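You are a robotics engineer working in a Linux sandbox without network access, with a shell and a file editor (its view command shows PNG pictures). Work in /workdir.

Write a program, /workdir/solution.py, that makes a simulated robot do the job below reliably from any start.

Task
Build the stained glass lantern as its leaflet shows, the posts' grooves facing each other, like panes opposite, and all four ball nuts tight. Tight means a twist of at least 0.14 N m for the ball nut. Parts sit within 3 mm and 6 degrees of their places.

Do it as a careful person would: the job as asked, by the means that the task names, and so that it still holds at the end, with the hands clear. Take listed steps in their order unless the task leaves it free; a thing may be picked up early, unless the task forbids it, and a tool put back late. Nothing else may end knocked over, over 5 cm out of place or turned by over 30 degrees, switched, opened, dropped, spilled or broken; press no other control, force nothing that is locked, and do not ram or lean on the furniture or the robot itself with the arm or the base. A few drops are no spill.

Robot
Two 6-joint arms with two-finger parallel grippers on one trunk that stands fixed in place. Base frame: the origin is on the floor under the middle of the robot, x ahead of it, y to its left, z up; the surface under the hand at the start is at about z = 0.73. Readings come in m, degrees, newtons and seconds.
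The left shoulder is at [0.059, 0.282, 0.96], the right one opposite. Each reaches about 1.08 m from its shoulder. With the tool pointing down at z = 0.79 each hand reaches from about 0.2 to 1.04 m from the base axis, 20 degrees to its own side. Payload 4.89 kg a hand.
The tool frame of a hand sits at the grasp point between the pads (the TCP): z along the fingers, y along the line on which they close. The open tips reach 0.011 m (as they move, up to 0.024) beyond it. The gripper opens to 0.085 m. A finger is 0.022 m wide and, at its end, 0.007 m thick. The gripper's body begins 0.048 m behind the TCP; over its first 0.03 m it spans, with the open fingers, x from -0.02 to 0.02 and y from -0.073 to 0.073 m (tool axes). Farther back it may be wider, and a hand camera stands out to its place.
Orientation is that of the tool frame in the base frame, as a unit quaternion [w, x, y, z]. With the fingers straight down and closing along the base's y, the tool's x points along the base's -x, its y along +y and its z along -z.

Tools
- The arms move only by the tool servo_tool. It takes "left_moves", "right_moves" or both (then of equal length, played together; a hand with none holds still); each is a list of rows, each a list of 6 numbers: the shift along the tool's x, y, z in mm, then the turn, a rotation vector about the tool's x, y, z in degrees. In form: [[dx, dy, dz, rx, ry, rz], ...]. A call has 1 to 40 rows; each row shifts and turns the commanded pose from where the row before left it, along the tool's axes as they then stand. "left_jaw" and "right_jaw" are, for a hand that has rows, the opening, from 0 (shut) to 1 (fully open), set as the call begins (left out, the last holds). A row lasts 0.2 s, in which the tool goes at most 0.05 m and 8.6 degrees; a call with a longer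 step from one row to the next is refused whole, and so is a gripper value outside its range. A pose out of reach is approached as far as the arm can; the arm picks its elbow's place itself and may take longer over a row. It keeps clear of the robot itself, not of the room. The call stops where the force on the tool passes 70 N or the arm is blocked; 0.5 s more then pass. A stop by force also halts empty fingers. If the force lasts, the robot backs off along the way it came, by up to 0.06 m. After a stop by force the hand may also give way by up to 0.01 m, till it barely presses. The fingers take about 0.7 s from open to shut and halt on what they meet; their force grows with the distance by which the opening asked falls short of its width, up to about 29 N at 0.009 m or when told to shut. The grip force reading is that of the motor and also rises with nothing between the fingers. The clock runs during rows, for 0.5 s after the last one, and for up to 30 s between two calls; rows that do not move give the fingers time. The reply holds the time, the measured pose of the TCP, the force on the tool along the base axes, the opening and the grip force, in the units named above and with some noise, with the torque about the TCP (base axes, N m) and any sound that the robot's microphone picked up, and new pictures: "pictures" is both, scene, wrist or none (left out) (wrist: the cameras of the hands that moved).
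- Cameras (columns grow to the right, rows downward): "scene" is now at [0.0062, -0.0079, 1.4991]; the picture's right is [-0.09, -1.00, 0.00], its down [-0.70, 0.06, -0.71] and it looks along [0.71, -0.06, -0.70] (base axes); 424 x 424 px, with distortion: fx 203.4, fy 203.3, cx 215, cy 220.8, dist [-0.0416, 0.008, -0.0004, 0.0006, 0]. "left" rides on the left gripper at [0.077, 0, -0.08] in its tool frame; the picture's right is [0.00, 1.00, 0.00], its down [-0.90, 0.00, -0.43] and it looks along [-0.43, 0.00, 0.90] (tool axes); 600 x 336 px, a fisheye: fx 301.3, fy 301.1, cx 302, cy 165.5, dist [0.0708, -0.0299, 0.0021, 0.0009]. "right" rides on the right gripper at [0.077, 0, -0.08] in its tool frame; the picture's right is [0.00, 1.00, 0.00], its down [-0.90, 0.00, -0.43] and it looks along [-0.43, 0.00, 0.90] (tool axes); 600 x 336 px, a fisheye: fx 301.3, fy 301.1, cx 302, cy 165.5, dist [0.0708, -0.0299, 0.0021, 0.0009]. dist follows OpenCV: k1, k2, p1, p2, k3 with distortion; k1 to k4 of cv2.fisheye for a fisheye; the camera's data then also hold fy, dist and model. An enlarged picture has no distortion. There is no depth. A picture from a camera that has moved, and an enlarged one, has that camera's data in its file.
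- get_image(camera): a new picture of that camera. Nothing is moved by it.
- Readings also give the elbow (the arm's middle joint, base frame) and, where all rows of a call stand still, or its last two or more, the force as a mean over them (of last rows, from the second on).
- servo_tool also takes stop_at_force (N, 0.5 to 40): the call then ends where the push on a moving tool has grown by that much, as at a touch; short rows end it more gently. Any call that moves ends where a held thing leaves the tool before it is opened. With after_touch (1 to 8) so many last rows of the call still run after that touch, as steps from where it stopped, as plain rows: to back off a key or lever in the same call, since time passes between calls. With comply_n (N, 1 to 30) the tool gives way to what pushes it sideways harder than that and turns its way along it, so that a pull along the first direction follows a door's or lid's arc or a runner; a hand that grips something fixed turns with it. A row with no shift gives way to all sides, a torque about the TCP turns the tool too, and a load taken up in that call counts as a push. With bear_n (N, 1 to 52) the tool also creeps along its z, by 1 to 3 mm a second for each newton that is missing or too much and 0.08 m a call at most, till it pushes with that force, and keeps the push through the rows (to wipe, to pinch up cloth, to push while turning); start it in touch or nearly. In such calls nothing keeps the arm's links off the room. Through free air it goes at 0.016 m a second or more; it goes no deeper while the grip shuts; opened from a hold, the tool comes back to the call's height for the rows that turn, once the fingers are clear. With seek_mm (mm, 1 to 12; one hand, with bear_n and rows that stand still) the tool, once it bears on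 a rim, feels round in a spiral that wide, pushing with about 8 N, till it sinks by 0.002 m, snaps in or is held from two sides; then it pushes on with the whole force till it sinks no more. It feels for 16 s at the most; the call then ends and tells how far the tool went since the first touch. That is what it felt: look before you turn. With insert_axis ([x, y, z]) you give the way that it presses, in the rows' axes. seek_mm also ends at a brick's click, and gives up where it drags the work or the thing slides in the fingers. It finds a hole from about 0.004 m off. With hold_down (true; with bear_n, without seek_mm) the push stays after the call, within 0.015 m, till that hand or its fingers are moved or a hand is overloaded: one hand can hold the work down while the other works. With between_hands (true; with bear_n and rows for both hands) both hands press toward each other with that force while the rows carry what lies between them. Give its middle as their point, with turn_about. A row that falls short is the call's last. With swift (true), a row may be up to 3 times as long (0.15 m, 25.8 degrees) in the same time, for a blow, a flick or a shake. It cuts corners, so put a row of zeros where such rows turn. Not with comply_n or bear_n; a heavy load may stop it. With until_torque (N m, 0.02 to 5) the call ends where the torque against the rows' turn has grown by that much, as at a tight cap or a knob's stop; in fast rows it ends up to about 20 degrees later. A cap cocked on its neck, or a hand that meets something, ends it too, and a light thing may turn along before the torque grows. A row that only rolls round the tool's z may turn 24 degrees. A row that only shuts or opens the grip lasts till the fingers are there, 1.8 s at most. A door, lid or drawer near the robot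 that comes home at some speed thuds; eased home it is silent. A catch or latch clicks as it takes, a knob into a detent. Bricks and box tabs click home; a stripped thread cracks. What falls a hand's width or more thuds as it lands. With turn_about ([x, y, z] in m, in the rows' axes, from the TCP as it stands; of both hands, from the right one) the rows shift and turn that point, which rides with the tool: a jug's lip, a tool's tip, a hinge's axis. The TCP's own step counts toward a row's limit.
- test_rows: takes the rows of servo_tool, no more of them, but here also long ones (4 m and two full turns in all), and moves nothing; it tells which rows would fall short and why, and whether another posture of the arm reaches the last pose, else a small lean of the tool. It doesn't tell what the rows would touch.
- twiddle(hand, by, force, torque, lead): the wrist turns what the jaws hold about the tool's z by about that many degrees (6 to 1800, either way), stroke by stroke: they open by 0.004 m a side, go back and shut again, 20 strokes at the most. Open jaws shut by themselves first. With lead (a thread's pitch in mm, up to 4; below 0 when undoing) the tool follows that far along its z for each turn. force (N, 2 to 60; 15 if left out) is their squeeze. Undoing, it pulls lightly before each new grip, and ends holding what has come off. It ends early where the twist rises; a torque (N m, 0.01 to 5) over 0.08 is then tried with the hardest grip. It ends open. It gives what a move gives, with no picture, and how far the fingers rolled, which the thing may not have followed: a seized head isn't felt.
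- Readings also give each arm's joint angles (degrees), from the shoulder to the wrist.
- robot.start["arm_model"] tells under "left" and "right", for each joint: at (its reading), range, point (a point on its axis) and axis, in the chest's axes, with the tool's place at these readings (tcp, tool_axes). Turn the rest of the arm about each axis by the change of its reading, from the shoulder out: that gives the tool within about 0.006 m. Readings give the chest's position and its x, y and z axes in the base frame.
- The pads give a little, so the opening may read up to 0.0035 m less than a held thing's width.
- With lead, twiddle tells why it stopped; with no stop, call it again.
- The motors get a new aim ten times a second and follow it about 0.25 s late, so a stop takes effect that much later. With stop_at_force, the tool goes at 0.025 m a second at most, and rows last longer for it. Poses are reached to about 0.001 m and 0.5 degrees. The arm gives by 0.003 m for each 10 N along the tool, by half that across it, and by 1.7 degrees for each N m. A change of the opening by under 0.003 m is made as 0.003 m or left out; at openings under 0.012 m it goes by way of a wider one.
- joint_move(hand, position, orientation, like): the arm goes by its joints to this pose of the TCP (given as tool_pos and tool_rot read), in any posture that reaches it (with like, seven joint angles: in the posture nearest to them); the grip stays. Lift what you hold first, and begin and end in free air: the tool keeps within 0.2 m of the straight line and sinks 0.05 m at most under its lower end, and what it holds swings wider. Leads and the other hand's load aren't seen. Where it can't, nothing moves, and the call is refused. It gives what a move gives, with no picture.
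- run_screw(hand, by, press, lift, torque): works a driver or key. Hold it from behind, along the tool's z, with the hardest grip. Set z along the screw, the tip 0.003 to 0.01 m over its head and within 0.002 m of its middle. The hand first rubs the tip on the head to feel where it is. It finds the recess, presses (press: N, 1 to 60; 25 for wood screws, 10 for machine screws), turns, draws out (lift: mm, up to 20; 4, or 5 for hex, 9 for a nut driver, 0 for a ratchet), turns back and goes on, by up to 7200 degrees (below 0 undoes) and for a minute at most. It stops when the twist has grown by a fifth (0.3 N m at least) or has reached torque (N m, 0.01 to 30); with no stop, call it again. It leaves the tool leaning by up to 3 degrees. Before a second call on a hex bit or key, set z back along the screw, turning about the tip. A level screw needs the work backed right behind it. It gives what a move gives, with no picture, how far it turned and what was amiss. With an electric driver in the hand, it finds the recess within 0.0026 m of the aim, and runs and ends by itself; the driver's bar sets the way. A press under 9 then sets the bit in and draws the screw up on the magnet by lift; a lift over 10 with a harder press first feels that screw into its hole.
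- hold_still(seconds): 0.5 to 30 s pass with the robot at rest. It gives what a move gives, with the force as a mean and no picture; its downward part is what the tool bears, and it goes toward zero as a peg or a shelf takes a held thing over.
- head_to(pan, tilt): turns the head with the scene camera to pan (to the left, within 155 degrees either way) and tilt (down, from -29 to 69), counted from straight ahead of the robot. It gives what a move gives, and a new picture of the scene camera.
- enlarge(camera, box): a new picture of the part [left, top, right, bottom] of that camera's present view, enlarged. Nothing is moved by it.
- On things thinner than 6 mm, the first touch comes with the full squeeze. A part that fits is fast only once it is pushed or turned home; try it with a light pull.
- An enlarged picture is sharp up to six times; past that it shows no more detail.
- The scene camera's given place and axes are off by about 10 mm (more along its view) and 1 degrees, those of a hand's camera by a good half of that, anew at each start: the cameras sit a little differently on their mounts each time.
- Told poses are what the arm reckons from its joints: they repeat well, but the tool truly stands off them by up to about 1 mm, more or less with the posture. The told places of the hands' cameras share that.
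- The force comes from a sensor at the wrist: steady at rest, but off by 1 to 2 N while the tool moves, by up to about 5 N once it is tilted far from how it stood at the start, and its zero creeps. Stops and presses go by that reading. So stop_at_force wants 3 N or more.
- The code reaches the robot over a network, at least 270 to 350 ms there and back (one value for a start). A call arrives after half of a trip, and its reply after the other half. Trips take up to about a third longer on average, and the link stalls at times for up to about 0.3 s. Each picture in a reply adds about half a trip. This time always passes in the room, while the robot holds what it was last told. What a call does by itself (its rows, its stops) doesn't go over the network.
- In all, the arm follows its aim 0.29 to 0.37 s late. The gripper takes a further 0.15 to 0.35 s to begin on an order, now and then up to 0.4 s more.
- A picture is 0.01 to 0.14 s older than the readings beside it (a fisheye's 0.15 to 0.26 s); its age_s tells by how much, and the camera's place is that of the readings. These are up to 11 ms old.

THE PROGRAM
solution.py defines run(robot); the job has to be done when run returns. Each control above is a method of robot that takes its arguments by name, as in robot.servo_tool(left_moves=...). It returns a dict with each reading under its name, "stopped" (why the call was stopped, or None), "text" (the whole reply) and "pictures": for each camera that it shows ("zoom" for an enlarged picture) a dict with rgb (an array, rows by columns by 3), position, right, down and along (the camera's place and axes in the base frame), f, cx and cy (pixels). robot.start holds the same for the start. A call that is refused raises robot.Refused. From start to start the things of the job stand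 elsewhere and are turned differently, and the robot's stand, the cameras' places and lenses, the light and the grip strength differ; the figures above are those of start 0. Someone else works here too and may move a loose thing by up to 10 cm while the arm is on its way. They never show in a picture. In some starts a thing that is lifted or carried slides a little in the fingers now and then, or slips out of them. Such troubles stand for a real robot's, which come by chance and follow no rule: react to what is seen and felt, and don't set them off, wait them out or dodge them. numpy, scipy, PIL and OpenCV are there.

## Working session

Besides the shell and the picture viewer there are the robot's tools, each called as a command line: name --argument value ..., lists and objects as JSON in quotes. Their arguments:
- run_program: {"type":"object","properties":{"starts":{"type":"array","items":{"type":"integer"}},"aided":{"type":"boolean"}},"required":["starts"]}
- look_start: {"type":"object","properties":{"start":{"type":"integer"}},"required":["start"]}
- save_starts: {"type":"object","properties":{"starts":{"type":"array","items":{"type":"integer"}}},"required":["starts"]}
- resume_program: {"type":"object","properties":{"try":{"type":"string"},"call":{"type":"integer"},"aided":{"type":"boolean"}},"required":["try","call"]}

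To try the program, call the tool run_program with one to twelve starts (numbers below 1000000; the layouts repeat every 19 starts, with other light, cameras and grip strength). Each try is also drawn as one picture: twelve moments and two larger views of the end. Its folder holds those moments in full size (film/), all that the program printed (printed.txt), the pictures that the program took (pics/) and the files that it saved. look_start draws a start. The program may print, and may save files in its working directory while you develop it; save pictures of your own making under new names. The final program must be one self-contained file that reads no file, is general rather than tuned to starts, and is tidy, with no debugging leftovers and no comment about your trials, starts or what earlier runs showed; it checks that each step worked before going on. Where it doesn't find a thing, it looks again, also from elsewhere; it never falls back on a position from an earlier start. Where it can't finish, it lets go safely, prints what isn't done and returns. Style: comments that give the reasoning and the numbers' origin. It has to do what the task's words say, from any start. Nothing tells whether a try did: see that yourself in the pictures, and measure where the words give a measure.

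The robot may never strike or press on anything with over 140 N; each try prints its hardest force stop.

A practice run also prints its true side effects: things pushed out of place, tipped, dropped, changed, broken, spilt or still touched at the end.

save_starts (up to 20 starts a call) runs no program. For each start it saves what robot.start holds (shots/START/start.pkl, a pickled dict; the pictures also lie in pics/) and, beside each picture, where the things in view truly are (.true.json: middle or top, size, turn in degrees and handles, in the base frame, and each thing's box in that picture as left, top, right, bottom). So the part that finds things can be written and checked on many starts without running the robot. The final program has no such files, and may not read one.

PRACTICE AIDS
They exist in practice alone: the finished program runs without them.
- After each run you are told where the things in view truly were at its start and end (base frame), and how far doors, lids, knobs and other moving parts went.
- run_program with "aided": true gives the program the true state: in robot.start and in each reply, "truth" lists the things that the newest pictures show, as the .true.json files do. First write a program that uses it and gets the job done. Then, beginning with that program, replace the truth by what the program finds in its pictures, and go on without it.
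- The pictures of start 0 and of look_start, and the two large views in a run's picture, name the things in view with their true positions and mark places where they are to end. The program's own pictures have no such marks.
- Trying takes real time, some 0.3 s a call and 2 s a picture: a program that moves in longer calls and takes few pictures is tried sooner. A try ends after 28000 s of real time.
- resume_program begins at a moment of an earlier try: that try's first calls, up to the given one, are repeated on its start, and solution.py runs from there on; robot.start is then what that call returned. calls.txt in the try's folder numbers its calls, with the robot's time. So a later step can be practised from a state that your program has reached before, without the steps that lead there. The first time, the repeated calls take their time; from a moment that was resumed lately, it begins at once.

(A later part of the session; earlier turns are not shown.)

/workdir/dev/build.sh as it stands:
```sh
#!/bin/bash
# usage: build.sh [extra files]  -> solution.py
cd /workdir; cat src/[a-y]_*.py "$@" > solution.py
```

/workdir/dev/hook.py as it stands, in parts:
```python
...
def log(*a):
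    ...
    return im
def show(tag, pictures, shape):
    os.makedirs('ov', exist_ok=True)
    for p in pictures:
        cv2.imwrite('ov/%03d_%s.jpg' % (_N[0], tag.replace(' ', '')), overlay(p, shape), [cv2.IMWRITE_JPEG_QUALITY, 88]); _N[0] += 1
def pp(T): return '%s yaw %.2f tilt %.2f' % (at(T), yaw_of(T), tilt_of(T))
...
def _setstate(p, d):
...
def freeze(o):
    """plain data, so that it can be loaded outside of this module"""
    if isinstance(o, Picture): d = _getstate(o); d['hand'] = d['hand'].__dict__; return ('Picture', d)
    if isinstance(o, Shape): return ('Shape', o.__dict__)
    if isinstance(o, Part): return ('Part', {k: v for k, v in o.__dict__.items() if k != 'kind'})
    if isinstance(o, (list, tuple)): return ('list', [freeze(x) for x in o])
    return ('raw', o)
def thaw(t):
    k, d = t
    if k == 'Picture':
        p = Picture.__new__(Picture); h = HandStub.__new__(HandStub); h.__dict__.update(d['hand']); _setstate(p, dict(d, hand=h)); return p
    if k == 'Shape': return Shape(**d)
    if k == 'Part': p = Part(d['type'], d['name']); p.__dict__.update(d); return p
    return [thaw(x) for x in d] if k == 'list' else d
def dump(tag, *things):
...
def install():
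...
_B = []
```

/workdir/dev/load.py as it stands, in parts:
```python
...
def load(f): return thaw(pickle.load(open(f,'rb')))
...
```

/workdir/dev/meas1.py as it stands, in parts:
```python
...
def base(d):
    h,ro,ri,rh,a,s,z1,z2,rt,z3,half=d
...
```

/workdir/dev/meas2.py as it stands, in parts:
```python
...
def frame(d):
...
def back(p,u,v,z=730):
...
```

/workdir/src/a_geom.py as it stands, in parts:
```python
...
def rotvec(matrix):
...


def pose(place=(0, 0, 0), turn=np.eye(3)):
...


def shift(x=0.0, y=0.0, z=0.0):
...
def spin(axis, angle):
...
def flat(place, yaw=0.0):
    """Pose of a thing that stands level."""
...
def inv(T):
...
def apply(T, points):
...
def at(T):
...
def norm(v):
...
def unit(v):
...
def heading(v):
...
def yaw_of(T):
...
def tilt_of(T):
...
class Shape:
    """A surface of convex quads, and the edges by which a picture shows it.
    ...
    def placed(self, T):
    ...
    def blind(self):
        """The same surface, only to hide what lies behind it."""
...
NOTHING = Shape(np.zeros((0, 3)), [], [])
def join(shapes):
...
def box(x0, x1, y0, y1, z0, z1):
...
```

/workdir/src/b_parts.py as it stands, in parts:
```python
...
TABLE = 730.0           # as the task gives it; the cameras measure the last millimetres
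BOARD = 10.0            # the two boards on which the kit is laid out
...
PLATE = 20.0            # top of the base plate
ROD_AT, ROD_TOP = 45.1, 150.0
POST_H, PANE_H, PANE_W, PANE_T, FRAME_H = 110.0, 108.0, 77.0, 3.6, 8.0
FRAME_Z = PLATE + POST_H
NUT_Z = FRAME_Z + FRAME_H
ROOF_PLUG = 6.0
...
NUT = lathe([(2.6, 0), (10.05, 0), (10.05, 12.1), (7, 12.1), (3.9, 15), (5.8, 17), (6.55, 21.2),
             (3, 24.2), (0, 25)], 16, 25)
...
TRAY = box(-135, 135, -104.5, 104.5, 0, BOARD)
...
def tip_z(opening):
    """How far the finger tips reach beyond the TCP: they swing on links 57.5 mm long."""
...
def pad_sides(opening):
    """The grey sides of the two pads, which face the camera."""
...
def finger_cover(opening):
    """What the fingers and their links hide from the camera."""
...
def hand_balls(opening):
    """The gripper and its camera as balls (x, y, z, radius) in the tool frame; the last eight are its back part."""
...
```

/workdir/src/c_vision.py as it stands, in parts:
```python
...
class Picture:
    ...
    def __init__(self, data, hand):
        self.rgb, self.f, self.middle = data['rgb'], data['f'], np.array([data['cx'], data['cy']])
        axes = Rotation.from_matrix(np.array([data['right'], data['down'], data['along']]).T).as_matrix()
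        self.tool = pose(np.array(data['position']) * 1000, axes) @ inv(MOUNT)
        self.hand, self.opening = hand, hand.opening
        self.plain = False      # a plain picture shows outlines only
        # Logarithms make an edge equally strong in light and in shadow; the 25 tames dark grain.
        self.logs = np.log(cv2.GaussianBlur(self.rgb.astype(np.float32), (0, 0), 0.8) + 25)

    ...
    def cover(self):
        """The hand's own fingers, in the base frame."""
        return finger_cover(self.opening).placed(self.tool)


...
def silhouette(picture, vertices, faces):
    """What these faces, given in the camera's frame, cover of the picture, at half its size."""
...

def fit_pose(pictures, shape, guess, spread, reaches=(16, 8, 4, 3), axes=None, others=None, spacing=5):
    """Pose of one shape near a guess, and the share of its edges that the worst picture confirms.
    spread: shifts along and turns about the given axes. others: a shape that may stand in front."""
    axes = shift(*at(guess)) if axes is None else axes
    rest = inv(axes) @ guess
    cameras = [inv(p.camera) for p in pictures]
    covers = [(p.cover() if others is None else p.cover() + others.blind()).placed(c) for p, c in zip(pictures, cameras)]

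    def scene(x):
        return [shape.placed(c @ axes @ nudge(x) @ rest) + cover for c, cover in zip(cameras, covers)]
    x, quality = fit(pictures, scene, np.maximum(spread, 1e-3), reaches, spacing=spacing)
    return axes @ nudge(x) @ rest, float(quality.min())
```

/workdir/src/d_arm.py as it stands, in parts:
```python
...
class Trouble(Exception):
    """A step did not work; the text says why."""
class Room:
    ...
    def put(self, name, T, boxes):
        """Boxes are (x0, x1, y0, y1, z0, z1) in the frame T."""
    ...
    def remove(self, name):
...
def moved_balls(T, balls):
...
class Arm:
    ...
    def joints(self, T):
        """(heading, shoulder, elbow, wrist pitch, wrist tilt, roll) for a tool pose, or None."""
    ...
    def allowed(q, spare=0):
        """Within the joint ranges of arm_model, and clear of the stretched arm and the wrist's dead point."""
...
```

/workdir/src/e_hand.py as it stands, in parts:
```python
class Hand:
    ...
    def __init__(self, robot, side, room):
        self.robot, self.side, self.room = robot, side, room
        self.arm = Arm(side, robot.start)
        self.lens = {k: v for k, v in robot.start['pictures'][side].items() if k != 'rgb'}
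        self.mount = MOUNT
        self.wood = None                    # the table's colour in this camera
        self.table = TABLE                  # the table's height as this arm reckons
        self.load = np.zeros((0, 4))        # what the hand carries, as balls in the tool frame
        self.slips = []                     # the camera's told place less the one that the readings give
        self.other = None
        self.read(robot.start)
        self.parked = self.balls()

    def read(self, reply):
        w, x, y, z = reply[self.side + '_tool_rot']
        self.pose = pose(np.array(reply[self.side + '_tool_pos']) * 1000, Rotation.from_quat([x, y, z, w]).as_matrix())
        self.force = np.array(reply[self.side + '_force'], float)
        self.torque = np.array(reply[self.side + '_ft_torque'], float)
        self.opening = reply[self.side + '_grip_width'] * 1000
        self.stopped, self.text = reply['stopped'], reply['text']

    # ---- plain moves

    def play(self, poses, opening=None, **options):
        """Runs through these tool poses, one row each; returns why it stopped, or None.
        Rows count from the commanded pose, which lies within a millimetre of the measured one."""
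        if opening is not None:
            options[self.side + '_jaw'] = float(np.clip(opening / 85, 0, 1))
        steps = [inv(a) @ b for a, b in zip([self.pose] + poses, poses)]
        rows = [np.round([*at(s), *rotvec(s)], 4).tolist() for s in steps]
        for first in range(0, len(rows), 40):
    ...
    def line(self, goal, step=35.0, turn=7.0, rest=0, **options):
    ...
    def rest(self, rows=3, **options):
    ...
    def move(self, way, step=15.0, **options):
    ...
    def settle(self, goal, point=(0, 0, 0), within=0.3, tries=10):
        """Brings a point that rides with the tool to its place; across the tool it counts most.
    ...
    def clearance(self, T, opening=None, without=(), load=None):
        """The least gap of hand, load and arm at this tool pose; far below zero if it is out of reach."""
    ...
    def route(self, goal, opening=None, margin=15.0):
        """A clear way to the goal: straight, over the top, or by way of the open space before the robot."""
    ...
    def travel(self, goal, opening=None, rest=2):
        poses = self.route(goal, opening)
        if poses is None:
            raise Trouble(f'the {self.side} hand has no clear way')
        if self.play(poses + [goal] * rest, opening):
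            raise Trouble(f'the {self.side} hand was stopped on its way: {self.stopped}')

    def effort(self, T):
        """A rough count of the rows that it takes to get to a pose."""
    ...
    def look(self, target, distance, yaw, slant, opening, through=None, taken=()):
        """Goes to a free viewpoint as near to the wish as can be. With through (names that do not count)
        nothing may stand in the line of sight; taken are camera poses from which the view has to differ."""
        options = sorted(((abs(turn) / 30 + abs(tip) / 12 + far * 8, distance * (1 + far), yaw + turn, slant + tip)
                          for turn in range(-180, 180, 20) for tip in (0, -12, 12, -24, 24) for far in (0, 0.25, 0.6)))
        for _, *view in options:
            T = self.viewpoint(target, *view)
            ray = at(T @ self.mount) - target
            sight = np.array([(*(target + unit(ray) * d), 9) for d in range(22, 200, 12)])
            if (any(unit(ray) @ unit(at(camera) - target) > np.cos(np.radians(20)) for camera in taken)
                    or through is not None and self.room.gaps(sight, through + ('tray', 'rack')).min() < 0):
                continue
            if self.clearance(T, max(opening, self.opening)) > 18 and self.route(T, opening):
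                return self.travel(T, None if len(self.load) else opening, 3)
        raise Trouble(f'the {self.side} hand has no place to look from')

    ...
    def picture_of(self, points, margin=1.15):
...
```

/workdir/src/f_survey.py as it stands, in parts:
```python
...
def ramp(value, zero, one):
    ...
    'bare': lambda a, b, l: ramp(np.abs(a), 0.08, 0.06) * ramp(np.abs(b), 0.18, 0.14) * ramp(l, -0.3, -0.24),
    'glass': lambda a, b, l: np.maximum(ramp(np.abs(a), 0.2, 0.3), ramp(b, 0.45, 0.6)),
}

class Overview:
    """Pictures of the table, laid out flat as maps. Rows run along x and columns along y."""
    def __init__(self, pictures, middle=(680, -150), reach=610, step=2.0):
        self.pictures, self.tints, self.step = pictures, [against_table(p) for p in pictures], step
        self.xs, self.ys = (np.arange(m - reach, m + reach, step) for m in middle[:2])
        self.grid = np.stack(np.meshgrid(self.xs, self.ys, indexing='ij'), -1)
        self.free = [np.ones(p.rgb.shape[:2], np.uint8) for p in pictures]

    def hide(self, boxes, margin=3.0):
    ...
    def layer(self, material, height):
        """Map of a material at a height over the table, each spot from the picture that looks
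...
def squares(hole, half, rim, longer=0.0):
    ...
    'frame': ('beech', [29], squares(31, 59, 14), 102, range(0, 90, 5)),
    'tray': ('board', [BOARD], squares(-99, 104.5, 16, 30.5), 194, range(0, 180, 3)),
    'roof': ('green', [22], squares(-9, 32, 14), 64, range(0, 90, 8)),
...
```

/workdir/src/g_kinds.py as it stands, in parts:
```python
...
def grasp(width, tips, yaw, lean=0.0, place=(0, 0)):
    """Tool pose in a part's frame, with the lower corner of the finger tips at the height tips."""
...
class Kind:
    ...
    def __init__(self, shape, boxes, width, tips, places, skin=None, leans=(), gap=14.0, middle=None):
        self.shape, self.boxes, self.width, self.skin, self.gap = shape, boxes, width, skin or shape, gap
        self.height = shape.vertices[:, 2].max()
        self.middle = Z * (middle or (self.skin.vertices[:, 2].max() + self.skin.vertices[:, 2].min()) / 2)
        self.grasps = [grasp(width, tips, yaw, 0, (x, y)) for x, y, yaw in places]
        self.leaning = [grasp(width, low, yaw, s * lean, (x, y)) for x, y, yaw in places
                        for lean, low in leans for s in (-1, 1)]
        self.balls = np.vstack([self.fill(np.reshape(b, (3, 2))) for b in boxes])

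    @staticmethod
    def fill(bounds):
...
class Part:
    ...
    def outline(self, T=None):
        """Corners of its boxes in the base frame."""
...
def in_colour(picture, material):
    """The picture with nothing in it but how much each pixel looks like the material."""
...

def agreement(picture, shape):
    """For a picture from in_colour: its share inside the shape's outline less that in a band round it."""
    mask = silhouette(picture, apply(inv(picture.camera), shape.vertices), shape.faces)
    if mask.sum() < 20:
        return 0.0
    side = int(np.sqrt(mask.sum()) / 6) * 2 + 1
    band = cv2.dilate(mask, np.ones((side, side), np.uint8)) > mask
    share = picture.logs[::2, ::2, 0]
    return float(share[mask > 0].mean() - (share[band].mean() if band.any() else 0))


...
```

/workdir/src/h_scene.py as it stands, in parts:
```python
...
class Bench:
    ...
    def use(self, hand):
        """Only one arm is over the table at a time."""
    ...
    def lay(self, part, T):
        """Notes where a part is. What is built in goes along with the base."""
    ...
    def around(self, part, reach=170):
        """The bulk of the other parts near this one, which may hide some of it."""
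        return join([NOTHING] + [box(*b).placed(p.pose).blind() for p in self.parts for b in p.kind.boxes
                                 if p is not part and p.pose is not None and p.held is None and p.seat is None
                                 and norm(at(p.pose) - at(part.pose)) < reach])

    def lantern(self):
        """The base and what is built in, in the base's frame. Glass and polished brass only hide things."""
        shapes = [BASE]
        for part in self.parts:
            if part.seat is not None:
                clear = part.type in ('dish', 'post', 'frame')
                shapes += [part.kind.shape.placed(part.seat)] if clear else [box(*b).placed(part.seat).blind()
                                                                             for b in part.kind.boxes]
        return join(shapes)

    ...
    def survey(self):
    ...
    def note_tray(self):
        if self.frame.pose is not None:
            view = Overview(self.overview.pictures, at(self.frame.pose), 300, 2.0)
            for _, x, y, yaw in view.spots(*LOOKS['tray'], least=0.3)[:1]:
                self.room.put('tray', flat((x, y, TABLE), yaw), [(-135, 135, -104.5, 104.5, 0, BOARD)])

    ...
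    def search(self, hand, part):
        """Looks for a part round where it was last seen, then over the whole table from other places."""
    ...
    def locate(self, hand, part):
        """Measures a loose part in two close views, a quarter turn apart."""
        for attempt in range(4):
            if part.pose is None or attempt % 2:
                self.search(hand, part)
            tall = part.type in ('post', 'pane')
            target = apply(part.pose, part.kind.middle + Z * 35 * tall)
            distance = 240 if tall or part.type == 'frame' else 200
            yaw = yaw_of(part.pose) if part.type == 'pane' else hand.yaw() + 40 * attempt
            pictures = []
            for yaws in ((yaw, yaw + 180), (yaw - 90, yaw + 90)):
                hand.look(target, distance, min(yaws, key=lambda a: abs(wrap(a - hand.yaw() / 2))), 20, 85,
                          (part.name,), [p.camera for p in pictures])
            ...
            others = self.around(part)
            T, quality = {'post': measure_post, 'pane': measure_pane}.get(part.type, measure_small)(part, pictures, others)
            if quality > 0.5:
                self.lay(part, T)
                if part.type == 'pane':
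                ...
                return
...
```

```bash
cd /workdir; python3 - <<'E'
import re
def sub(f,a,b,n=1):
    s=open(f).read(); assert a in s,(f,a); open(f,'w').write(s.replace(a,b,n))
sub('src/f_survey.py',"squares(-99, 104.5, 16, 30.5), 194","squares(-99, 104.5, 45, 30.5), 234")
sub('src/f_survey.py',"        self.free = [np.ones(p.rgb.shape[:2], np.uint8) for p in pictures]\n",
"""        self.free = [1 - cv2.resize(silhouette(p, apply(inv(p.hand.mount), p.own.vertices), p.own.faces), p.rgb.shape[1::-1])
                     for p in pictures]
""")
sub('src/f_survey.py',"    'glass': lambda a, b, l: np.maximum(ramp(np.abs(a), 0.2, 0.3), ramp(b, 0.45, 0.6)),\n","")
sub('src/h_scene.py',"""                self.room.put('tray', flat((x, y, TABLE), yaw), [(-135, 135, -104.5, 104.5, 0, BOARD)])""",
"""                seen = [p for p in view.pictures if p.hand is self.right]
                tray = fit_pose(seen, TRAY, flat((x, y, self.right.table), yaw), (8, 8, 0.5, 0.1, 0.1, 3), (24, 12, 6, 4))[0]
                self.room.put('tray', tray, [(-135, 135, -104.5, 104.5, 0, BOARD)])""")
sub('src/c_vision.py',"        self.hand, self.opening = hand, hand.opening\n","        self.hand, self.own = hand, finger_cover(hand.opening) + hand.carried\n")
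sub('src/c_vision.py','''        """The hand's own fingers, in the base frame."""
        return finger_cover(self.opening).placed(self.tool)''','''        """The hand's own fingers and what they carry, in the base frame."""
        return self.own.placed(self.tool)''')
sub('src/e_hand.py',"""        self.load = np.zeros((0, 4))        # what the hand carries, as balls in the tool frame
""","""        self.carry()
""")
sub('src/e_hand.py',"""    # ---- plain moves
""","""    def carry(self, part=None):
        \"\"\"Notes what the hand holds, in the tool frame: as balls to keep clear, and as a shape that blocks the view.\"\"\"
        self.load = moved_balls(part.held, part.kind.balls) if part else np.zeros((0, 4))
        self.carried = part.kind.bulk.placed(part.held) if part else NOTHING

    # ---- plain moves
""")
sub('src/e_hand.py',"""        poses = self.route(goal, opening)
        if poses is None:""","""        opening = None if len(self.load) else opening
        poses = self.route(goal, opening)
        if poses is None:""")
sub('src/e_hand.py',"return self.travel(T, None if len(self.load) else opening, 3)","return self.travel(T, opening, 3)")
sub('src/g_kinds.py',"""        self.balls = np.vstack([self.fill(np.reshape(b, (3, 2))) for b in boxes])
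""","""        self.balls = np.vstack([self.fill(np.reshape(b, (3, 2))) for b in boxes])
        self.bulk = join(box(*b).blind() for b in boxes)
""")
sub('src/h_scene.py',"""[box(*b).placed(p.pose).blind() for p in self.parts for b in p.kind.boxes
                                 if p is not part and p.pose is not None and p.held is None and p.seat is None
                                 and norm(at(p.pose) - at(part.pose)) < reach])""","""[p.kind.bulk.placed(p.pose) for p in self.parts
                                 if p is not part and p.pose is not None and p.held is None and p.seat is None
                                 and norm(at(p.pose) - at(part.pose)) < reach])""")
sub('src/h_scene.py',"""                clear = part.type in ('dish', 'post', 'frame')
                shapes += [part.kind.shape.placed(part.seat)] if clear else [box(*b).placed(part.seat).blind()
                                                                             for b in part.kind.boxes]
""","""                shapes.append((part.kind.shape if part.type in ('dish', 'post', 'frame') else part.kind.bulk).placed(part.seat))
""")
sub('src/h_scene.py',"""            if part.pose is None or attempt % 2:
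                self.search(hand, part)""","""            if part.pose is None or attempt % 2 and part.type != 'pane':
                self.search(hand, part)""")
sub('src/h_scene.py',"""            distance = 240 if tall or part.type == 'frame' else 200
""","""            distance = {'base': 330, 'frame': 240, 'post': 240, 'pane': 240}.get(part.type, 200)
""")
sub('src/h_scene.py',"""            T, quality = {'post': measure_post, 'pane': measure_pane}.get(part.type, measure_small)(part, pictures, others)
""","""            if part is self.base:
                T, quality = fit_pose(pictures, self.lantern(), part.pose, (10, 10, 1, 0.2, 0.2, 4), (60, 40, 24, 12, 6, 3),
                                      others=others, spacing=7)
            else:
                T, quality = {'post': measure_post, 'pane': measure_pane}.get(part.type, measure_small)(part, pictures, others)
""")
s=open('src/b_parts.py').read()
s=re.sub(r"def pad_sides.*?return join\(sides\)\n\n\n","",s,flags=re.S); open('src/b_parts.py','w').write(s)
E
cat >> src/g_kinds.py <<'E'


def follow(part, picture, guess, spread, axes=None, others=None):
    """Pose of a part near a guess from one picture, and how sure that is."""
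    if part.type != 'nut':
        return fit_pose([picture], part.kind.shape, guess, spread, (20, 10, 5, 3), axes, others)
    plain = in_colour(picture, 'brass')
    T = fit_pose([plain], NUT, guess, spread, (30, 16, 8, 6), axes, others, 8)[0]
    return T, agreement(plain, NUT.placed(T))


def measure_held(part, picture):
    """Pose of a part in the tool frame. Between the flat pads it can only slide along x and z and turn about y."""
    def attempt(x, z, turn, spread):
        return follow(part, picture, pads @ shift(x, 0, z) @ spin(Y, turn) @ inv(pads) @ picture.tool @ part.held, spread, pads)
    pads = picture.tool @ shift(z=tip_z(part.kind.width) - min(part.kind.height / 4, 12))
    T, quality = attempt(0, 0, 0, (1, 0.7, 0.7, 0.3, 1, 0.4))
    if quality < 0.75:
        slid = max((attempt(x, z, turn, (3, 0.7, 3, 0.5, 5, 0.7)) for x in (-4, 0, 4) for z in (0, 5) for turn in (-8, 0, 8)),
                   key=lambda r: r[1])
        T, quality = slid if slid[1] > quality + 0.08 else (T, quality)
    return inv(picture.tool) @ T, quality
E
python3 - <<'E'
def sub(f,a,b,n=1):
    s=open(f).read(); assert a in s,(f,a); open(f,'w').write(s.replace(a,b,n))
sub('/workdir/src/c_vision.py','''def agreement''','''def agreement''') if False else None
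sub('/workdir/src/g_kinds.py','''    band = cv2.dilate(mask, np.ones((side, side), np.uint8)) > mask
    share = picture.logs[::2, ::2, 0]
    return float(share[mask > 0].mean() - (share[band].mean() if band.any() else 0))''',
'''    free = silhouette(picture, apply(inv(picture.hand.mount), picture.own.vertices), picture.own.faces) == 0
    inside, band = free & (mask > 0), free & (cv2.dilate(mask, np.ones((side, side), np.uint8)) > mask)
    share = picture.logs[::2, ::2, 0]
    return float(share[inside].mean() - share[band].mean()) if inside.any() and band.any() else 0.0''')
sub('/workdir/src/g_kinds.py','''    if mask.sum() < 20:
        return 0.0
''','')
E
cat > src/i_handling.py <<'E'

# ---------------------------------------------------------------- taking parts and setting them down

TOUCH = 4.0             # N: a push that the wrist sensor tells from its own 1 to 2 N of error


def side_grasps(nut):
    """Grasps of a lying nut across its body, each with the tilt that is left when the hand has turned it
    up as far as the table lets it: to a pitch of 58 degrees with the camera on top, 36 with it below."""
    level = flat(apply(nut.pose, (0, 0, 6)) - 10 * Z, heading(nut.pose[:3, 2]))
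    along = np.degrees(np.arcsin(nut.pose[2, 2]))
    level = level @ shift(z=10) @ spin(Y, -along) @ shift(z=-10)
    found = []
    for roll in (0, -8, 8, -16, 16):
        for lean in (-25, -10, 5, 15, 25, 33):
            for yaw, most in ((180, 58), (0, 36)):
                G = grasp(20, 1.5 + 0.2 * abs(roll), yaw, lean if yaw == 0 else -lean, (1.5, 0))
                G = inv(nut.pose) @ level @ shift(z=10) @ spin(X, roll) @ shift(z=-10) @ G
                found.append((G, max(90 - lean - most, 12) / 8 + abs(roll) / 6 + max(lean - 15, 0) / 8))
    return found


class Handler(Bench):

    def fingers_room(self, hand, part, T, back=(4, 20, 45)):
        """The gap round a hand that shuts on a part at the tool pose T, or opens and leaves it.
        It is taken 4 mm back, as the finger tips are meant to come close to what lies under them."""
        kind, none = part.kind, np.zeros((0, 4))
        gaps = [hand.clearance(T @ shift(z=-back[0]), kind.width, (part.name,), none)]
        for d in back:
            if gaps[-1] > 0:
                gaps.append(hand.clearance(T @ shift(z=-d), kind.width + kind.gap, (part.name,), none))
        return min(gaps)

    def choose_grasp(self, hand, part, options):
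        """The best of these (grasp, cost), or None. Room of up to 4 mm counts most, then a short way."""
        scored = []
        for G, cost in options:
            T = part.pose @ G
            gap = self.fingers_room(hand, part, T)
            if gap > 1.5 and hand.clearance(shift(z=40) @ T, part.kind.width, (part.name,)) > 1.5:
                wide = hand.clearance(T, part.kind.width + part.kind.gap, (part.name, 'table', 'tray', 'rack'))
                scored.append((cost - 2 * min(gap, 4) - 0.3 * min(wide, 12) + hand.effort(T) / 25, len(scored), G))
        for _, _, G in sorted(scored)[:8]:
            if hand.route(part.pose @ G @ shift(z=-45), part.kind.width + part.kind.gap):
                return G
        return None

    def close_on(self, hand, part, G):
        """Goes to a part, sees that it is still there, and shuts the fingers on it."""
        kind = part.kind
        hand.travel(part.pose @ G @ shift(z=-45), kind.width + kind.gap, 3)
        picture = hand.picture_of(part.outline(), 1.4)
        T, quality = follow(part, picture, part.pose, (1, 1, 0.3, 0.3, 0.3, 0.7), others=self.around(part))
        if quality < 0.4:
            raise Trouble(f'the {part.name} is no longer where it was')
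        goal = T @ G
        above = goal @ shift(z=-(kind.height - apply(G, (0, 0, tip_z(kind.width)))[2] if kind.height < 100 else 28) - 4)
        hand.line(above, 10, rest=2, stop_at_force=8)
        hand.settle(above, (0, 0, 20), 0.4, 5)
        depth = (inv(hand.pose) @ goal)[2, 3]
        hand.line(hand.pose @ shift(z=depth), 1.5, rest=2, stop_at_force=TOUCH)
        if hand.stopped:
            short = (inv(hand.pose) @ goal)[2, 3]
            hand.line(hand.pose @ shift(z=-1 if short < 2 else short - 45), 10)
            if short >= 2:
                raise Trouble(f'the fingers met something at the {part.name}')
        hand.rest(opening=0)
        if abs(hand.opening - kind.width + 1.5) > 4:
            hand.rest(opening=kind.width + kind.gap)
            hand.line(hand.pose @ shift(z=-45), 15)
            raise Trouble(f'the fingers missed the {part.name}')
        miss = at(inv(hand.pose) @ goal)
        part.held = shift(miss[0], 0, miss[2]) @ inv(G)

    def take(self, hand, part, G):
        self.close_on(hand, part, G)
        self.room.remove(part.name)
        hand.carry(part)
        hand.move((0, 0, 40), 5, rest=2)
        self.check_held(hand, part)

    def check_held(self, hand, part):
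        """Measures how the part sits in the fingers now."""
        part.pose = hand.pose @ part.held
        quality = 0
        if hand.opening > part.kind.width - 5.5:
            hand.carry()
            held, quality = measure_held(part, hand.picture_of(part.outline(), 1.35))
        if quality < 0.35:
            self.let_go(hand, part)
            raise Trouble(f'the {part.name} has left the fingers')
        part.held = held
        hand.carry(part)

    def let_go(self, hand, part):
        part.pose, part.held = hand.pose @ part.held, None
        hand.carry()
        hand.rest(opening=part.kind.width + part.kind.gap)

    def free_spots(self, hand, near):
        """Places on the bare table in easy reach, those with much room and near to a point first."""
        view = self.overview
        bare = cv2.medianBlur((view.layer('bare', 0)[0] > 0.5).astype(np.uint8), 7)
        room = cv2.distanceTransform(bare, cv2.DIST_L2, 5)[::12, ::12].ravel() * view.step
        spots = np.c_[view.grid[::12, ::12].reshape(-1, 2), np.full(len(room), hand.table)]
        room = np.minimum(room + 15, self.room.gaps(np.c_[spots + 8 * Z, np.zeros(len(room))], ('table',)))
        open_air = self.room.gaps(np.c_[spots + 200 * Z, np.zeros(len(room))], ('table',))
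        reach = np.linalg.norm((spots - hand.arm.foot)[:, :2], axis=1)
        cost = np.linalg.norm(spots - near, axis=1) / 10 - np.minimum(room, 80) - np.minimum(open_air, 220) / 2
        return [spots[k] for k in np.argsort(cost) if room[k] > 45 and 340 < reach[k] < 720]

    def set_down(self, hand, part):
        """Sets the held part on a free place of the table: upright, or tilted so little that it rocks upright
        (a nut, with its weight low, does from about 50 degrees). Failing that, a nut stays on its side."""
        G = inv(part.held)
        fingers = moved_balls(G, hand_balls(round(part.kind.width))[:28])
        body = np.vstack([np.c_[part.kind.shape.vertices, np.zeros(len(part.kind.shape.vertices))], fingers,
                          moved_balls(G @ spin(Z, 180), hand_balls(round(part.kind.width))[:28])])
        axis = unit(np.cross(G[:3, 2], -Z))
        spots = self.free_spots(hand, at(hand.pose))[:60:3]
        for tilt in (0, 8, 16, 24, 32, 90) if part.type == 'nut' else (0,):
            turned = spin(axis, tilt)
            low = moved_balls(turned, body)
            turned = shift(z=0.7 - (low[:, 2] - low[:, 3]).min()) @ turned
            for spot in spots:
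                poses = [flat(spot, yaw) @ turned @ G for yaw in range(0, 360, 20)]
                poses = [T for T in poses if self.fingers_room(hand, part, T) > 3
                         and hand.clearance(shift(z=25) @ T) > 15 and hand.arm.allowed(hand.arm.joints(T), 8)]
                for T in sorted(poses, key=hand.effort)[:3]:
                    if hand.route(shift(z=25) @ T):
                        return self.lower_onto_table(hand, part, T, tilt)
        raise Trouble(f'there is no place to set the {part.name} down')

    def lower_onto_table(self, hand, part, T, tilt):
        hand.travel(shift(z=25) @ T)
        self.check_held(hand, part)
        hand.move((0, 0, T[2, 3] + 5 - hand.pose[2, 3]), 3, stop_at_force=TOUCH)
        if not hand.stopped:
            hand.move((0, 0, -7), 0.5, stop_at_force=3)
        self.let_go(hand, part)
        hand.line(hand.pose @ shift(z=-45), 10)
        self.lay(part, flat((*apply(part.pose, part.kind.middle)[:2], hand.table), yaw_of(part.pose)))
E
cat > src/j_job.py <<'E'

# ---------------------------------------------------------------- building the lantern

def turns(seat, step):
    return [seat @ spin(Z, yaw) for yaw in range(0, 360, step)]


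def corner(k, z):
    """The k-th rod, turned so that +x and +y point to its two neighbours."""
    return spin(Z, 90 * k) @ shift(-ROD_AT, -ROD_AT, z)


# For each kind: how far over its seat it meets what guides it, and how far over its seat it is let go.
FITS = {'dish': (4.5, 0), 'light': (9.1, 2.5), 'post': (ROD_TOP - PLATE, 0), 'pane': (POST_H, 0),
        'frame': (ROD_TOP - FRAME_Z, 0), 'nut': (ROD_TOP - NUT_Z, 0), 'roof': (ROOF_PLUG, 0)}


class Builder(Handler):

    def seat_room(self, hand, part, seat, held):
        """The gap round the hand on the way from over the rods down to a seat."""
        entry, end = FITS[part.type]
        T = self.base.pose @ shift(z=end) @ seat @ inv(held)
        return min(self.fingers_room(hand, part, T, (4, 25)),
                   hand.clearance(shift(z=self.hover(part, seat) - end) @ T, part.kind.width, (), np.zeros((0, 4))))

    @staticmethod
    def hover(part, seat):
        """The height over its seat at which a part is clear of the rods and nuts."""
        return (NUT_Z + 25 if part.type == 'roof' else ROD_TOP) - seat[2, 3] + 18

    def choose_seat(self, hand, part, seats):
        def cost(seat):
            gap = self.seat_room(hand, part, seat, part.held)
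            T = self.base.pose @ seat @ inv(part.held)
            return np.inf if gap < 1 else hand.effort(T) / 25 - min(gap, 4) - 0.3 * min(
                hand.clearance(T @ shift(z=-15), part.kind.width + part.kind.gap, (), np.zeros((0, 4))), 14)
        best = min(seats, key=cost)
        if cost(best) == np.inf:
            raise Trouble(f'the {part.name} cannot be brought to its place as it is held')
        return best

    def fetch(self, hand, part, seats):
        """Gets a part into the hand in a way that lets it be built in; from an awkward place by way of a free one."""
        for _ in range(4):
            self.locate(hand, part)
            kind = part.kind
            if part.type == 'nut' and tilt_of(part.pose) > 50:
                G, options = None, side_grasps(part)
            else:
                direct = [(G, 0) for G in kind.grasps if any(self.seat_room(hand, part, s, inv(G)) > 1.5 for s in seats)]
                G, options = self.choose_grasp(hand, part, direct), [(G, tilt_of(G) / -10) for G in kind.grasps + kind.leaning]
            if G is not None:
                return self.take(hand, part, G)
            G = self.choose_grasp(hand, part, options)
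            if G is None:
                raise Trouble(f'the {hand.side} hand cannot get at the {part.name}')
            self.take(hand, part, G)
            self.set_down(hand, part)
        raise Trouble(f'the {part.name} does not come to lie well')

    def see_lantern(self, hand):
        """Measures the lantern from where the hand is; says whether it is about where it was."""
        picture = hand.picture_of(self.base.outline(), 1.15)
        T, quality = fit_pose([picture], self.lantern(), self.base.pose, (2, 2, 1, 0.15, 0.15, 1), (24, 12, 6, 3),
                              others=self.around(self.base))
        if quality > 0.5:
            self.lay(self.base, T)
        return quality > 0.5

    def line_up(self, hand, part, seats):
        """Brings the held part to just over the mouth of its guides. Part and lantern are measured
        from the same pose of the hand, so what the arm and the camera's mount are off by cancels out."""
        entry = FITS[part.type][0]
        for _ in range(3):
            seat = self.choose_seat(hand, part, seats)
            hand.travel(self.base.pose @ shift(z=self.hover(part, seat)) @ seat @ inv(part.held), rest=3)
            self.check_held(hand, part)
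            if self.see_lantern(hand):
                break
            self.locate(hand, self.base)
        else:
            raise Trouble('the lantern is not where it was seen')
        if self.seat_room(hand, part, seat, part.held) < 0.5:
            raise Trouble(f'the {part.name} has slid too far in the fingers')
        hand.line(self.base.pose @ shift(z=self.hover(part, seat)) @ seat @ inv(part.held), 10)
        hand.line(self.base.pose @ shift(z=entry + 6) @ seat @ inv(part.held), 10, rest=3)
        self.check_held(hand, part)
        self.see_lantern(hand)
        hand.settle(self.base.pose @ shift(z=entry + 2.5) @ seat @ inv(part.held), at(part.held), 0.25)
        return seat

    def height(self, hand, part, seat):
        return (inv(self.base.pose @ seat) @ hand.pose @ part.held)[2, 3]

    def sink(self, hand, part, seat, height, step, force=TOUCH):
        """Lowers the part to a height over its seat; says whether it got there without a push."""
        way = self.height(hand, part, seat) - height
        return way < 0.2 or not hand.move(-way * self.base.pose[:3, 2], step, stop_at_force=force)

    def insert(self, hand, part, seats):
        entry, end = FITS[part.type]
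        seat = self.line_up(hand, part, seats)
        # The arm stops a third of a second late, so it is slow wherever the part may meet an edge.
        for height, step in ((max(entry - 6, end), 0.5), (end + 3, 2), (end - 1.5 * (end == 0), 0.5)):
            if not self.sink(hand, part, seat, height, step):
                break
        if self.height(hand, part, seat) > end + 1.5:
            self.read(hand)
        return seat

    def leave(self, hand, part, seat):
        self.let_go(hand, part)
        hand.move((0, 0, 45), 8, rest=2)
        part.seat = seat
        self.lay(part, self.base.pose @ seat)
E
cat >> dev/hook.py <<'E'
def F(h): return 'F %s T %s open %.1f %s' % (h.force, h.torque * 1000, h.opening, h.stopped or '')
def install2():
    f0 = follow
    def g(part, picture, guess, spread, axes=None, others=None):
        T, q = f0(part, picture, guess, spread, axes, others)
        if axes is None:
            log(' follow', part.name, 'q %.2f' % q, at(T) - at(guess), rotvec(T @ inv(guess))); show('f_' + part.name, [picture], part.kind.shape.placed(T))
            dump('f_' + part.name, part, picture, guess, others)
        return T, q
    globals()['follow'] = g
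    m0 = measure_held
    def mh(part, picture):
        dump('h_' + part.name, part, picture)
        H, q = m0(part, picture)
        log(' held', part.name, 'q %.2f' % q, at(H) - at(part.held), rotvec(H @ inv(part.held)), 'open %.1f' % picture.hand.opening); show('h_' + part.name, [picture], part.kind.shape.placed(picture.tool @ H))
        return H, q
    globals()['measure_held'] = mh
    p0 = fit_pose
    def fp(pictures, shape, guess, *a, **k):
        T, q = p0(pictures, shape, guess, *a, **k)
        if _B and guess is _B[0].base.pose:
            log(' lantern', 'q %.2f' % q, at(T) - at(guess), rotvec(T @ inv(guess))); show('lantern', pictures, shape.placed(T)); dump('lantern', pictures, shape, guess)
        return T, q
    globals()['fit_pose'] = fp
    def trace(cls, name, fmt):
        f = getattr(cls, name)
        def g(self, *a, **k):
            try: r = f(self, *a, **k)
            except Trouble as t: log('!!', name, t); raise
            log(' ' + name, '#%d' % _C[0], fmt(self, r, *a)); return r
        setattr(cls, name, g)
    def off(b, h, p, s): D = inv(b.base.pose @ s) @ h.pose @ p.held; return '%s %s %s' % (at(D), rotvec(D), F(h))
    trace(Builder, 'sink', lambda b, r, h, p, s, z, *a: 'to %.1f ' % z + off(b, h, p, s))
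    trace(Builder, 'line_up', lambda b, r, h, p, s: off(b, h, p, r))
    trace(Handler, 'close_on', lambda b, r, h, p, G: '%s tool %s held %s %s' % (p.name, pp(h.pose), at(p.held) - at(inv(G)), F(h)))
    trace(Handler, 'lower_onto_table', lambda b, r, h, p, T, t: '%s tilt %d tool %s' % (pp(p.pose), t, pp(T)))
_C = [0]
class Counted:
    def __init__(s, r): s.r = r; s.start = r.start; s.Refused = r.Refused
    def __getattr__(s, n):
        f = getattr(s.r, n)
        def g(**k): _C[0] += 1; return f(**k)
        return g
def save_state(b, tag):
    os.makedirs('state', exist_ok=True)
    st = dict(calls=_C[0], things=b.room.things, active=b.active.side, parts=[freeze(p) for p in b.parts], pictures=freeze(b.overview.pictures),
              hands={h.side: {k: getattr(h, k) for k in ('mount', 'wood', 'table', 'slips', 'parked', 'lens')} for h in (b.left, b.right)})
    pickle.dump(st, open('state/%s.pkl' % tag.replace(' ', ''), 'wb')); log('== state', tag, 'call', _C[0])
def load_state(cls, robot, path):
    st = pickle.load(open(path, 'rb')); s0 = pickle.load(open('/workdir/shots/%d/start.pkl' % (int(path.split('_start')[1].split('/')[0]) % 19), 'rb'))
    now = robot.start; robot.start = dict(s0, **{k: v for k, v in now.items() if k != 'pictures'}); b = cls(robot); _C[0] = st['calls']
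    b.room.things, b.room.lists, b.active = st['things'], {}, getattr(b, st['active'])
    for p, f in zip(b.parts, st['parts']): p.__dict__.update(f[1])
    for h in (b.left, b.right): h.__dict__.update(st['hands'][h.side])
    P = thaw(st['pictures'])
    for p in P: p.hand = getattr(b, p.hand.side)
    b.overview = Overview(P)
    return b
E
cat > dev/t5.py <<'E'
def run(robot):
    install(); install2(); b=Builder(Counted(robot)); b.survey(); save_state(b,'survey')
    def go(h,p,seats):
        b.use(h); log('#####',p.name)
        b.fetch(h,p,seats); Builder.read=lambda s,h:log('STUCK'); s=b.insert(h,p,seats); b.leave(h,p,s); save_state(b,p.name)
    go(b.right,b.dish,turns(shift(z=PLATE),15))
    go(b.right,b.light,turns(shift(z=PLATE+2.2),15))
    for k,p in enumerate(b.posts): go(b.left,p,[corner(k,PLATE)])
E
dev/build.sh dev/hook.py dev/t5.py; python3 -c "import solution"
```

```text
(no output)
```

run_program --starts '[0]'

```text
start 0: the program crashed; ended at 14 s after 10 calls; force stops 0; side effects: none; picture: runs/012_start0/film.png
truly, at the start (base frame, m): lantern base middle [0.717, -0.031, 0.805], turned -94.0 degrees; candle dish middle [0.539, -0.066, 0.736], turned 128.0 degrees; tea light middle [0.866, 0.027, 0.738], turned -75.0 degrees; grooved corner post middle [0.602, 0.22, 0.795], turned -177.0 degrees; grooved corner post middle [0.604, 0.176, 0.795], turned 93.0 degrees; grooved corner post middle [0.607, 0.132, 0.795], turned -87.0 degrees; grooved corner post middle [0.609, 0.088, 0.795], turned 93.0 degrees; tulip pane middle [0.732, 0.229, 0.794], turned -177.0 degrees; diamond pane middle [0.739, 0.097, 0.794], turned -177.0 degrees; tulip pane middle [0.734, 0.185, 0.794], turned -177.0 degrees; diamond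 pane middle [0.736, 0.141, 0.794], turned -177.0 degrees; top frame middle [0.84, -0.194, 0.756], turned 87.0 degrees; lantern roof middle [0.698, -0.445, 0.756], turned -158.0 degrees; ball nut middle [0.623, -0.256, 0.74], turned 161.0 degrees; ball nut middle [0.921, -0.243, 0.74], turned -114.0 degrees; ball nut middle [0.921, -0.089, 0.74], turned -9.0 degrees
truly, at the end (base frame, m): lantern base middle [0.717, -0.031, 0.805], turned -94.0 degrees; candle dish middle [0.539, -0.066, 0.736], turned 128.0 degrees; tea light middle [0.866, 0.027, 0.738], turned -75.0 degrees; grooved corner post middle [0.602, 0.22, 0.795], turned -177.0 degrees; grooved corner post middle [0.604, 0.176, 0.795], turned 93.0 degrees; grooved corner post middle [0.607, 0.132, 0.795], turned -87.0 degrees; grooved corner post middle [0.609, 0.088, 0.795], turned 93.0 degrees; tulip pane middle [0.732, 0.229, 0.794], turned -177.0 degrees; diamond pane middle [0.739, 0.097, 0.794], turned -177.0 degrees; tulip pane middle [0.734, 0.185, 0.794], turned -177.0 degrees; diamond pane middle [0.736, 0.141, 0.794], turned -177.0 degrees; top frame middle [0.84, -0.194, 0.756], turned 87.0 degrees; lantern roof middle [0.698, -0.445, 0.756], turned -158.0 degrees; ball nut middle [0.623, -0.256, 0.74], turned 161.0 degrees; ball nut middle [0.921, -0.243, 0.74], turned -114.0 degrees; ball nut middle [0.921, -0.089, 0.74], turned -9.0 degrees
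Traceback (most recent call last):
  File "solution.py", line 1623, in run
    install(); install2(); b=Builder(Counted(robot)); b.survey(); save_state(b,'survey')
                                                      ~~~~~~~~^^
  File "solution.py", line 1105, in survey
    pictures = self.scan(self.right, -290)
  File "solution.py", line 1558, in scan
    P = s0(self, *a); dump('scan', P); return P
                      ~~~~^^^^^^^^^^^
  File "solution.py", line 1539, in dump
    pickle.dump(freeze(things), open('data/%03d_%s.pkl' % (len(_LOG), tag.replace(' ', '')), 'wb'))
    ~~~~~~~~~~~^^^^^^^^^^^^^^^^^^^^^^^^^^^^^^^^^^^^^^^^^^^^^^^^^^^^^^^^^^^^^^^^^^^^^^^^^^^^^^^^^^^^
_pickle.PicklingError: Can't pickle <class '<run_path>.Shape'>: import of module '<run_path>' failed
```

```bash
cd /workdir; python3 - <<'E'
def sub(f,a,b,n=1):
    s=open(f).read(); assert a in s,(f,a); open(f,'w').write(s.replace(a,b,n))
sub('dev/hook.py',"d['hand'] = d['hand'].__dict__; return","d['hand'] = d['hand'].__dict__; d['own'] = o.own.__dict__; return")
sub('dev/hook.py',"_setstate(p, dict(d, hand=h)); return p","_setstate(p, dict(d, hand=h, own=Shape(**d['own']) if 'own' in d else finger_cover(d['opening']))); return p")
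E
dev/build.sh dev/hook.py dev/t5.py; python3 -c "import solution"
```

```text
(no output)
```

run_program --starts '[0]'

```text
start 0: the program crashed; ended at 519 s after 229 calls; force stops 0; side effects: none; picture: runs/013_start0/film.png
truly, at the start (base frame, m): lantern base middle [0.717, -0.031, 0.805], turned -94.0 degrees; candle dish middle [0.539, -0.066, 0.736], turned 128.0 degrees; tea light middle [0.866, 0.027, 0.738], turned -75.0 degrees; grooved corner post middle [0.602, 0.22, 0.795], turned -177.0 degrees; grooved corner post middle [0.604, 0.176, 0.795], turned 93.0 degrees; grooved corner post middle [0.607, 0.132, 0.795], turned -87.0 degrees; grooved corner post middle [0.609, 0.088, 0.795], turned 93.0 degrees; tulip pane middle [0.732, 0.229, 0.794], turned -177.0 degrees; diamond pane middle [0.739, 0.097, 0.794], turned -177.0 degrees; tulip pane middle [0.734, 0.185, 0.794], turned -177.0 degrees; diamond pane middle [0.736, 0.141, 0.794], turned -177.0 degrees; top frame middle [0.84, -0.194, 0.756], turned 87.0 degrees; lantern roof middle [0.698, -0.445, 0.756], turned -158.0 degrees; ball nut middle [0.623, -0.256, 0.74], turned 161.0 degrees; ball nut middle [0.921, -0.243, 0.74], turned -114.0 degrees; ball nut middle [0.921, -0.089, 0.74], turned -9.0 degrees
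truly, at the end (base frame, m): lantern base middle [0.717, -0.031, 0.805], turned -94.0 degrees; candle dish middle [0.717, -0.031, 0.758], turned 168.0 degrees; tea light middle [0.717, -0.032, 0.763], turned -94.0 degrees; grooved corner post middle [0.587, 0.156, 0.75], turned -20.0 degrees; grooved corner post middle [0.675, 0.017, 0.807], turned -94.0 degrees; grooved corner post middle [0.765, 0.011, 0.807], turned 176.0 degrees; grooved corner post middle [0.758, -0.08, 0.807], turned 86.0 degrees; tulip pane middle [0.732, 0.229, 0.794], turned -177.0 degrees; diamond pane middle [0.739, 0.097, 0.794], turned -177.0 degrees; tulip pane middle [0.734, 0.185, 0.794], turned -177.0 degrees; diamond pane middle [0.736, 0.141, 0.794], turned -177.0 degrees; top frame middle [0.84, -0.194, 0.756], turned 87.0 degrees; lantern roof middle [0.698, -0.445, 0.756], turned -158.0 degrees; ball nut middle [0.623, -0.256, 0.74], turned 161.0 degrees; ball nut middle [0.921, -0.243, 0.74], turned -114.0 degrees; ball nut middle [0.921, -0.089, 0.74], turned -9.0 degrees
Traceback (most recent call last):
  File "solution.py", line 1629, in run
    for k,p in enumerate(b.posts): go(b.left,p,[corner(k,PLATE)])
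                                   ~~^^^^^^^^^^^^^^^^^^^^^^^^^^^^
  File "solution.py", line 1626, in go
    b.fetch(h,p,seats); Builder.read=lambda s,h:log('STUCK'); s=b.insert(h,p,seats); b.leave(h,p,s); save_state(b,p.name)
                                                                ~~~~~~~~^^^^^^^^^^^
  File "solution.py", line 1485, in insert
    seat = self.line_up(hand, part, seats)
  File "solution.py", line 1591, in g
    try: r = f(self, *a, **k)
             ~^^^^^^^^^^^^^^^
  File "solution.py", line 1459, in line_up
    hand.travel(self.base.pose @ shift(z=self.hover(part, seat)) @ seat @ inv(part.held), rest=3)
    ~~~~~~~~~~~^^^^^^^^^^^^^^^^^^^^^^^^^^^^^^^^^^^^^^^^^^^^^^^^^^^^^^^^^^^^^^^^^^^^^^^^^^^^^^^^^^
  File "solution.py", line 641, in travel
    raise Trouble(f'the {self.side} hand was stopped on its way: {self.stopped}')
<run_path>.Trouble: the left hand was stopped on its way: stopped in row 5 (left hand): the held thing left the tool; the commanded pose is now the measured one
```

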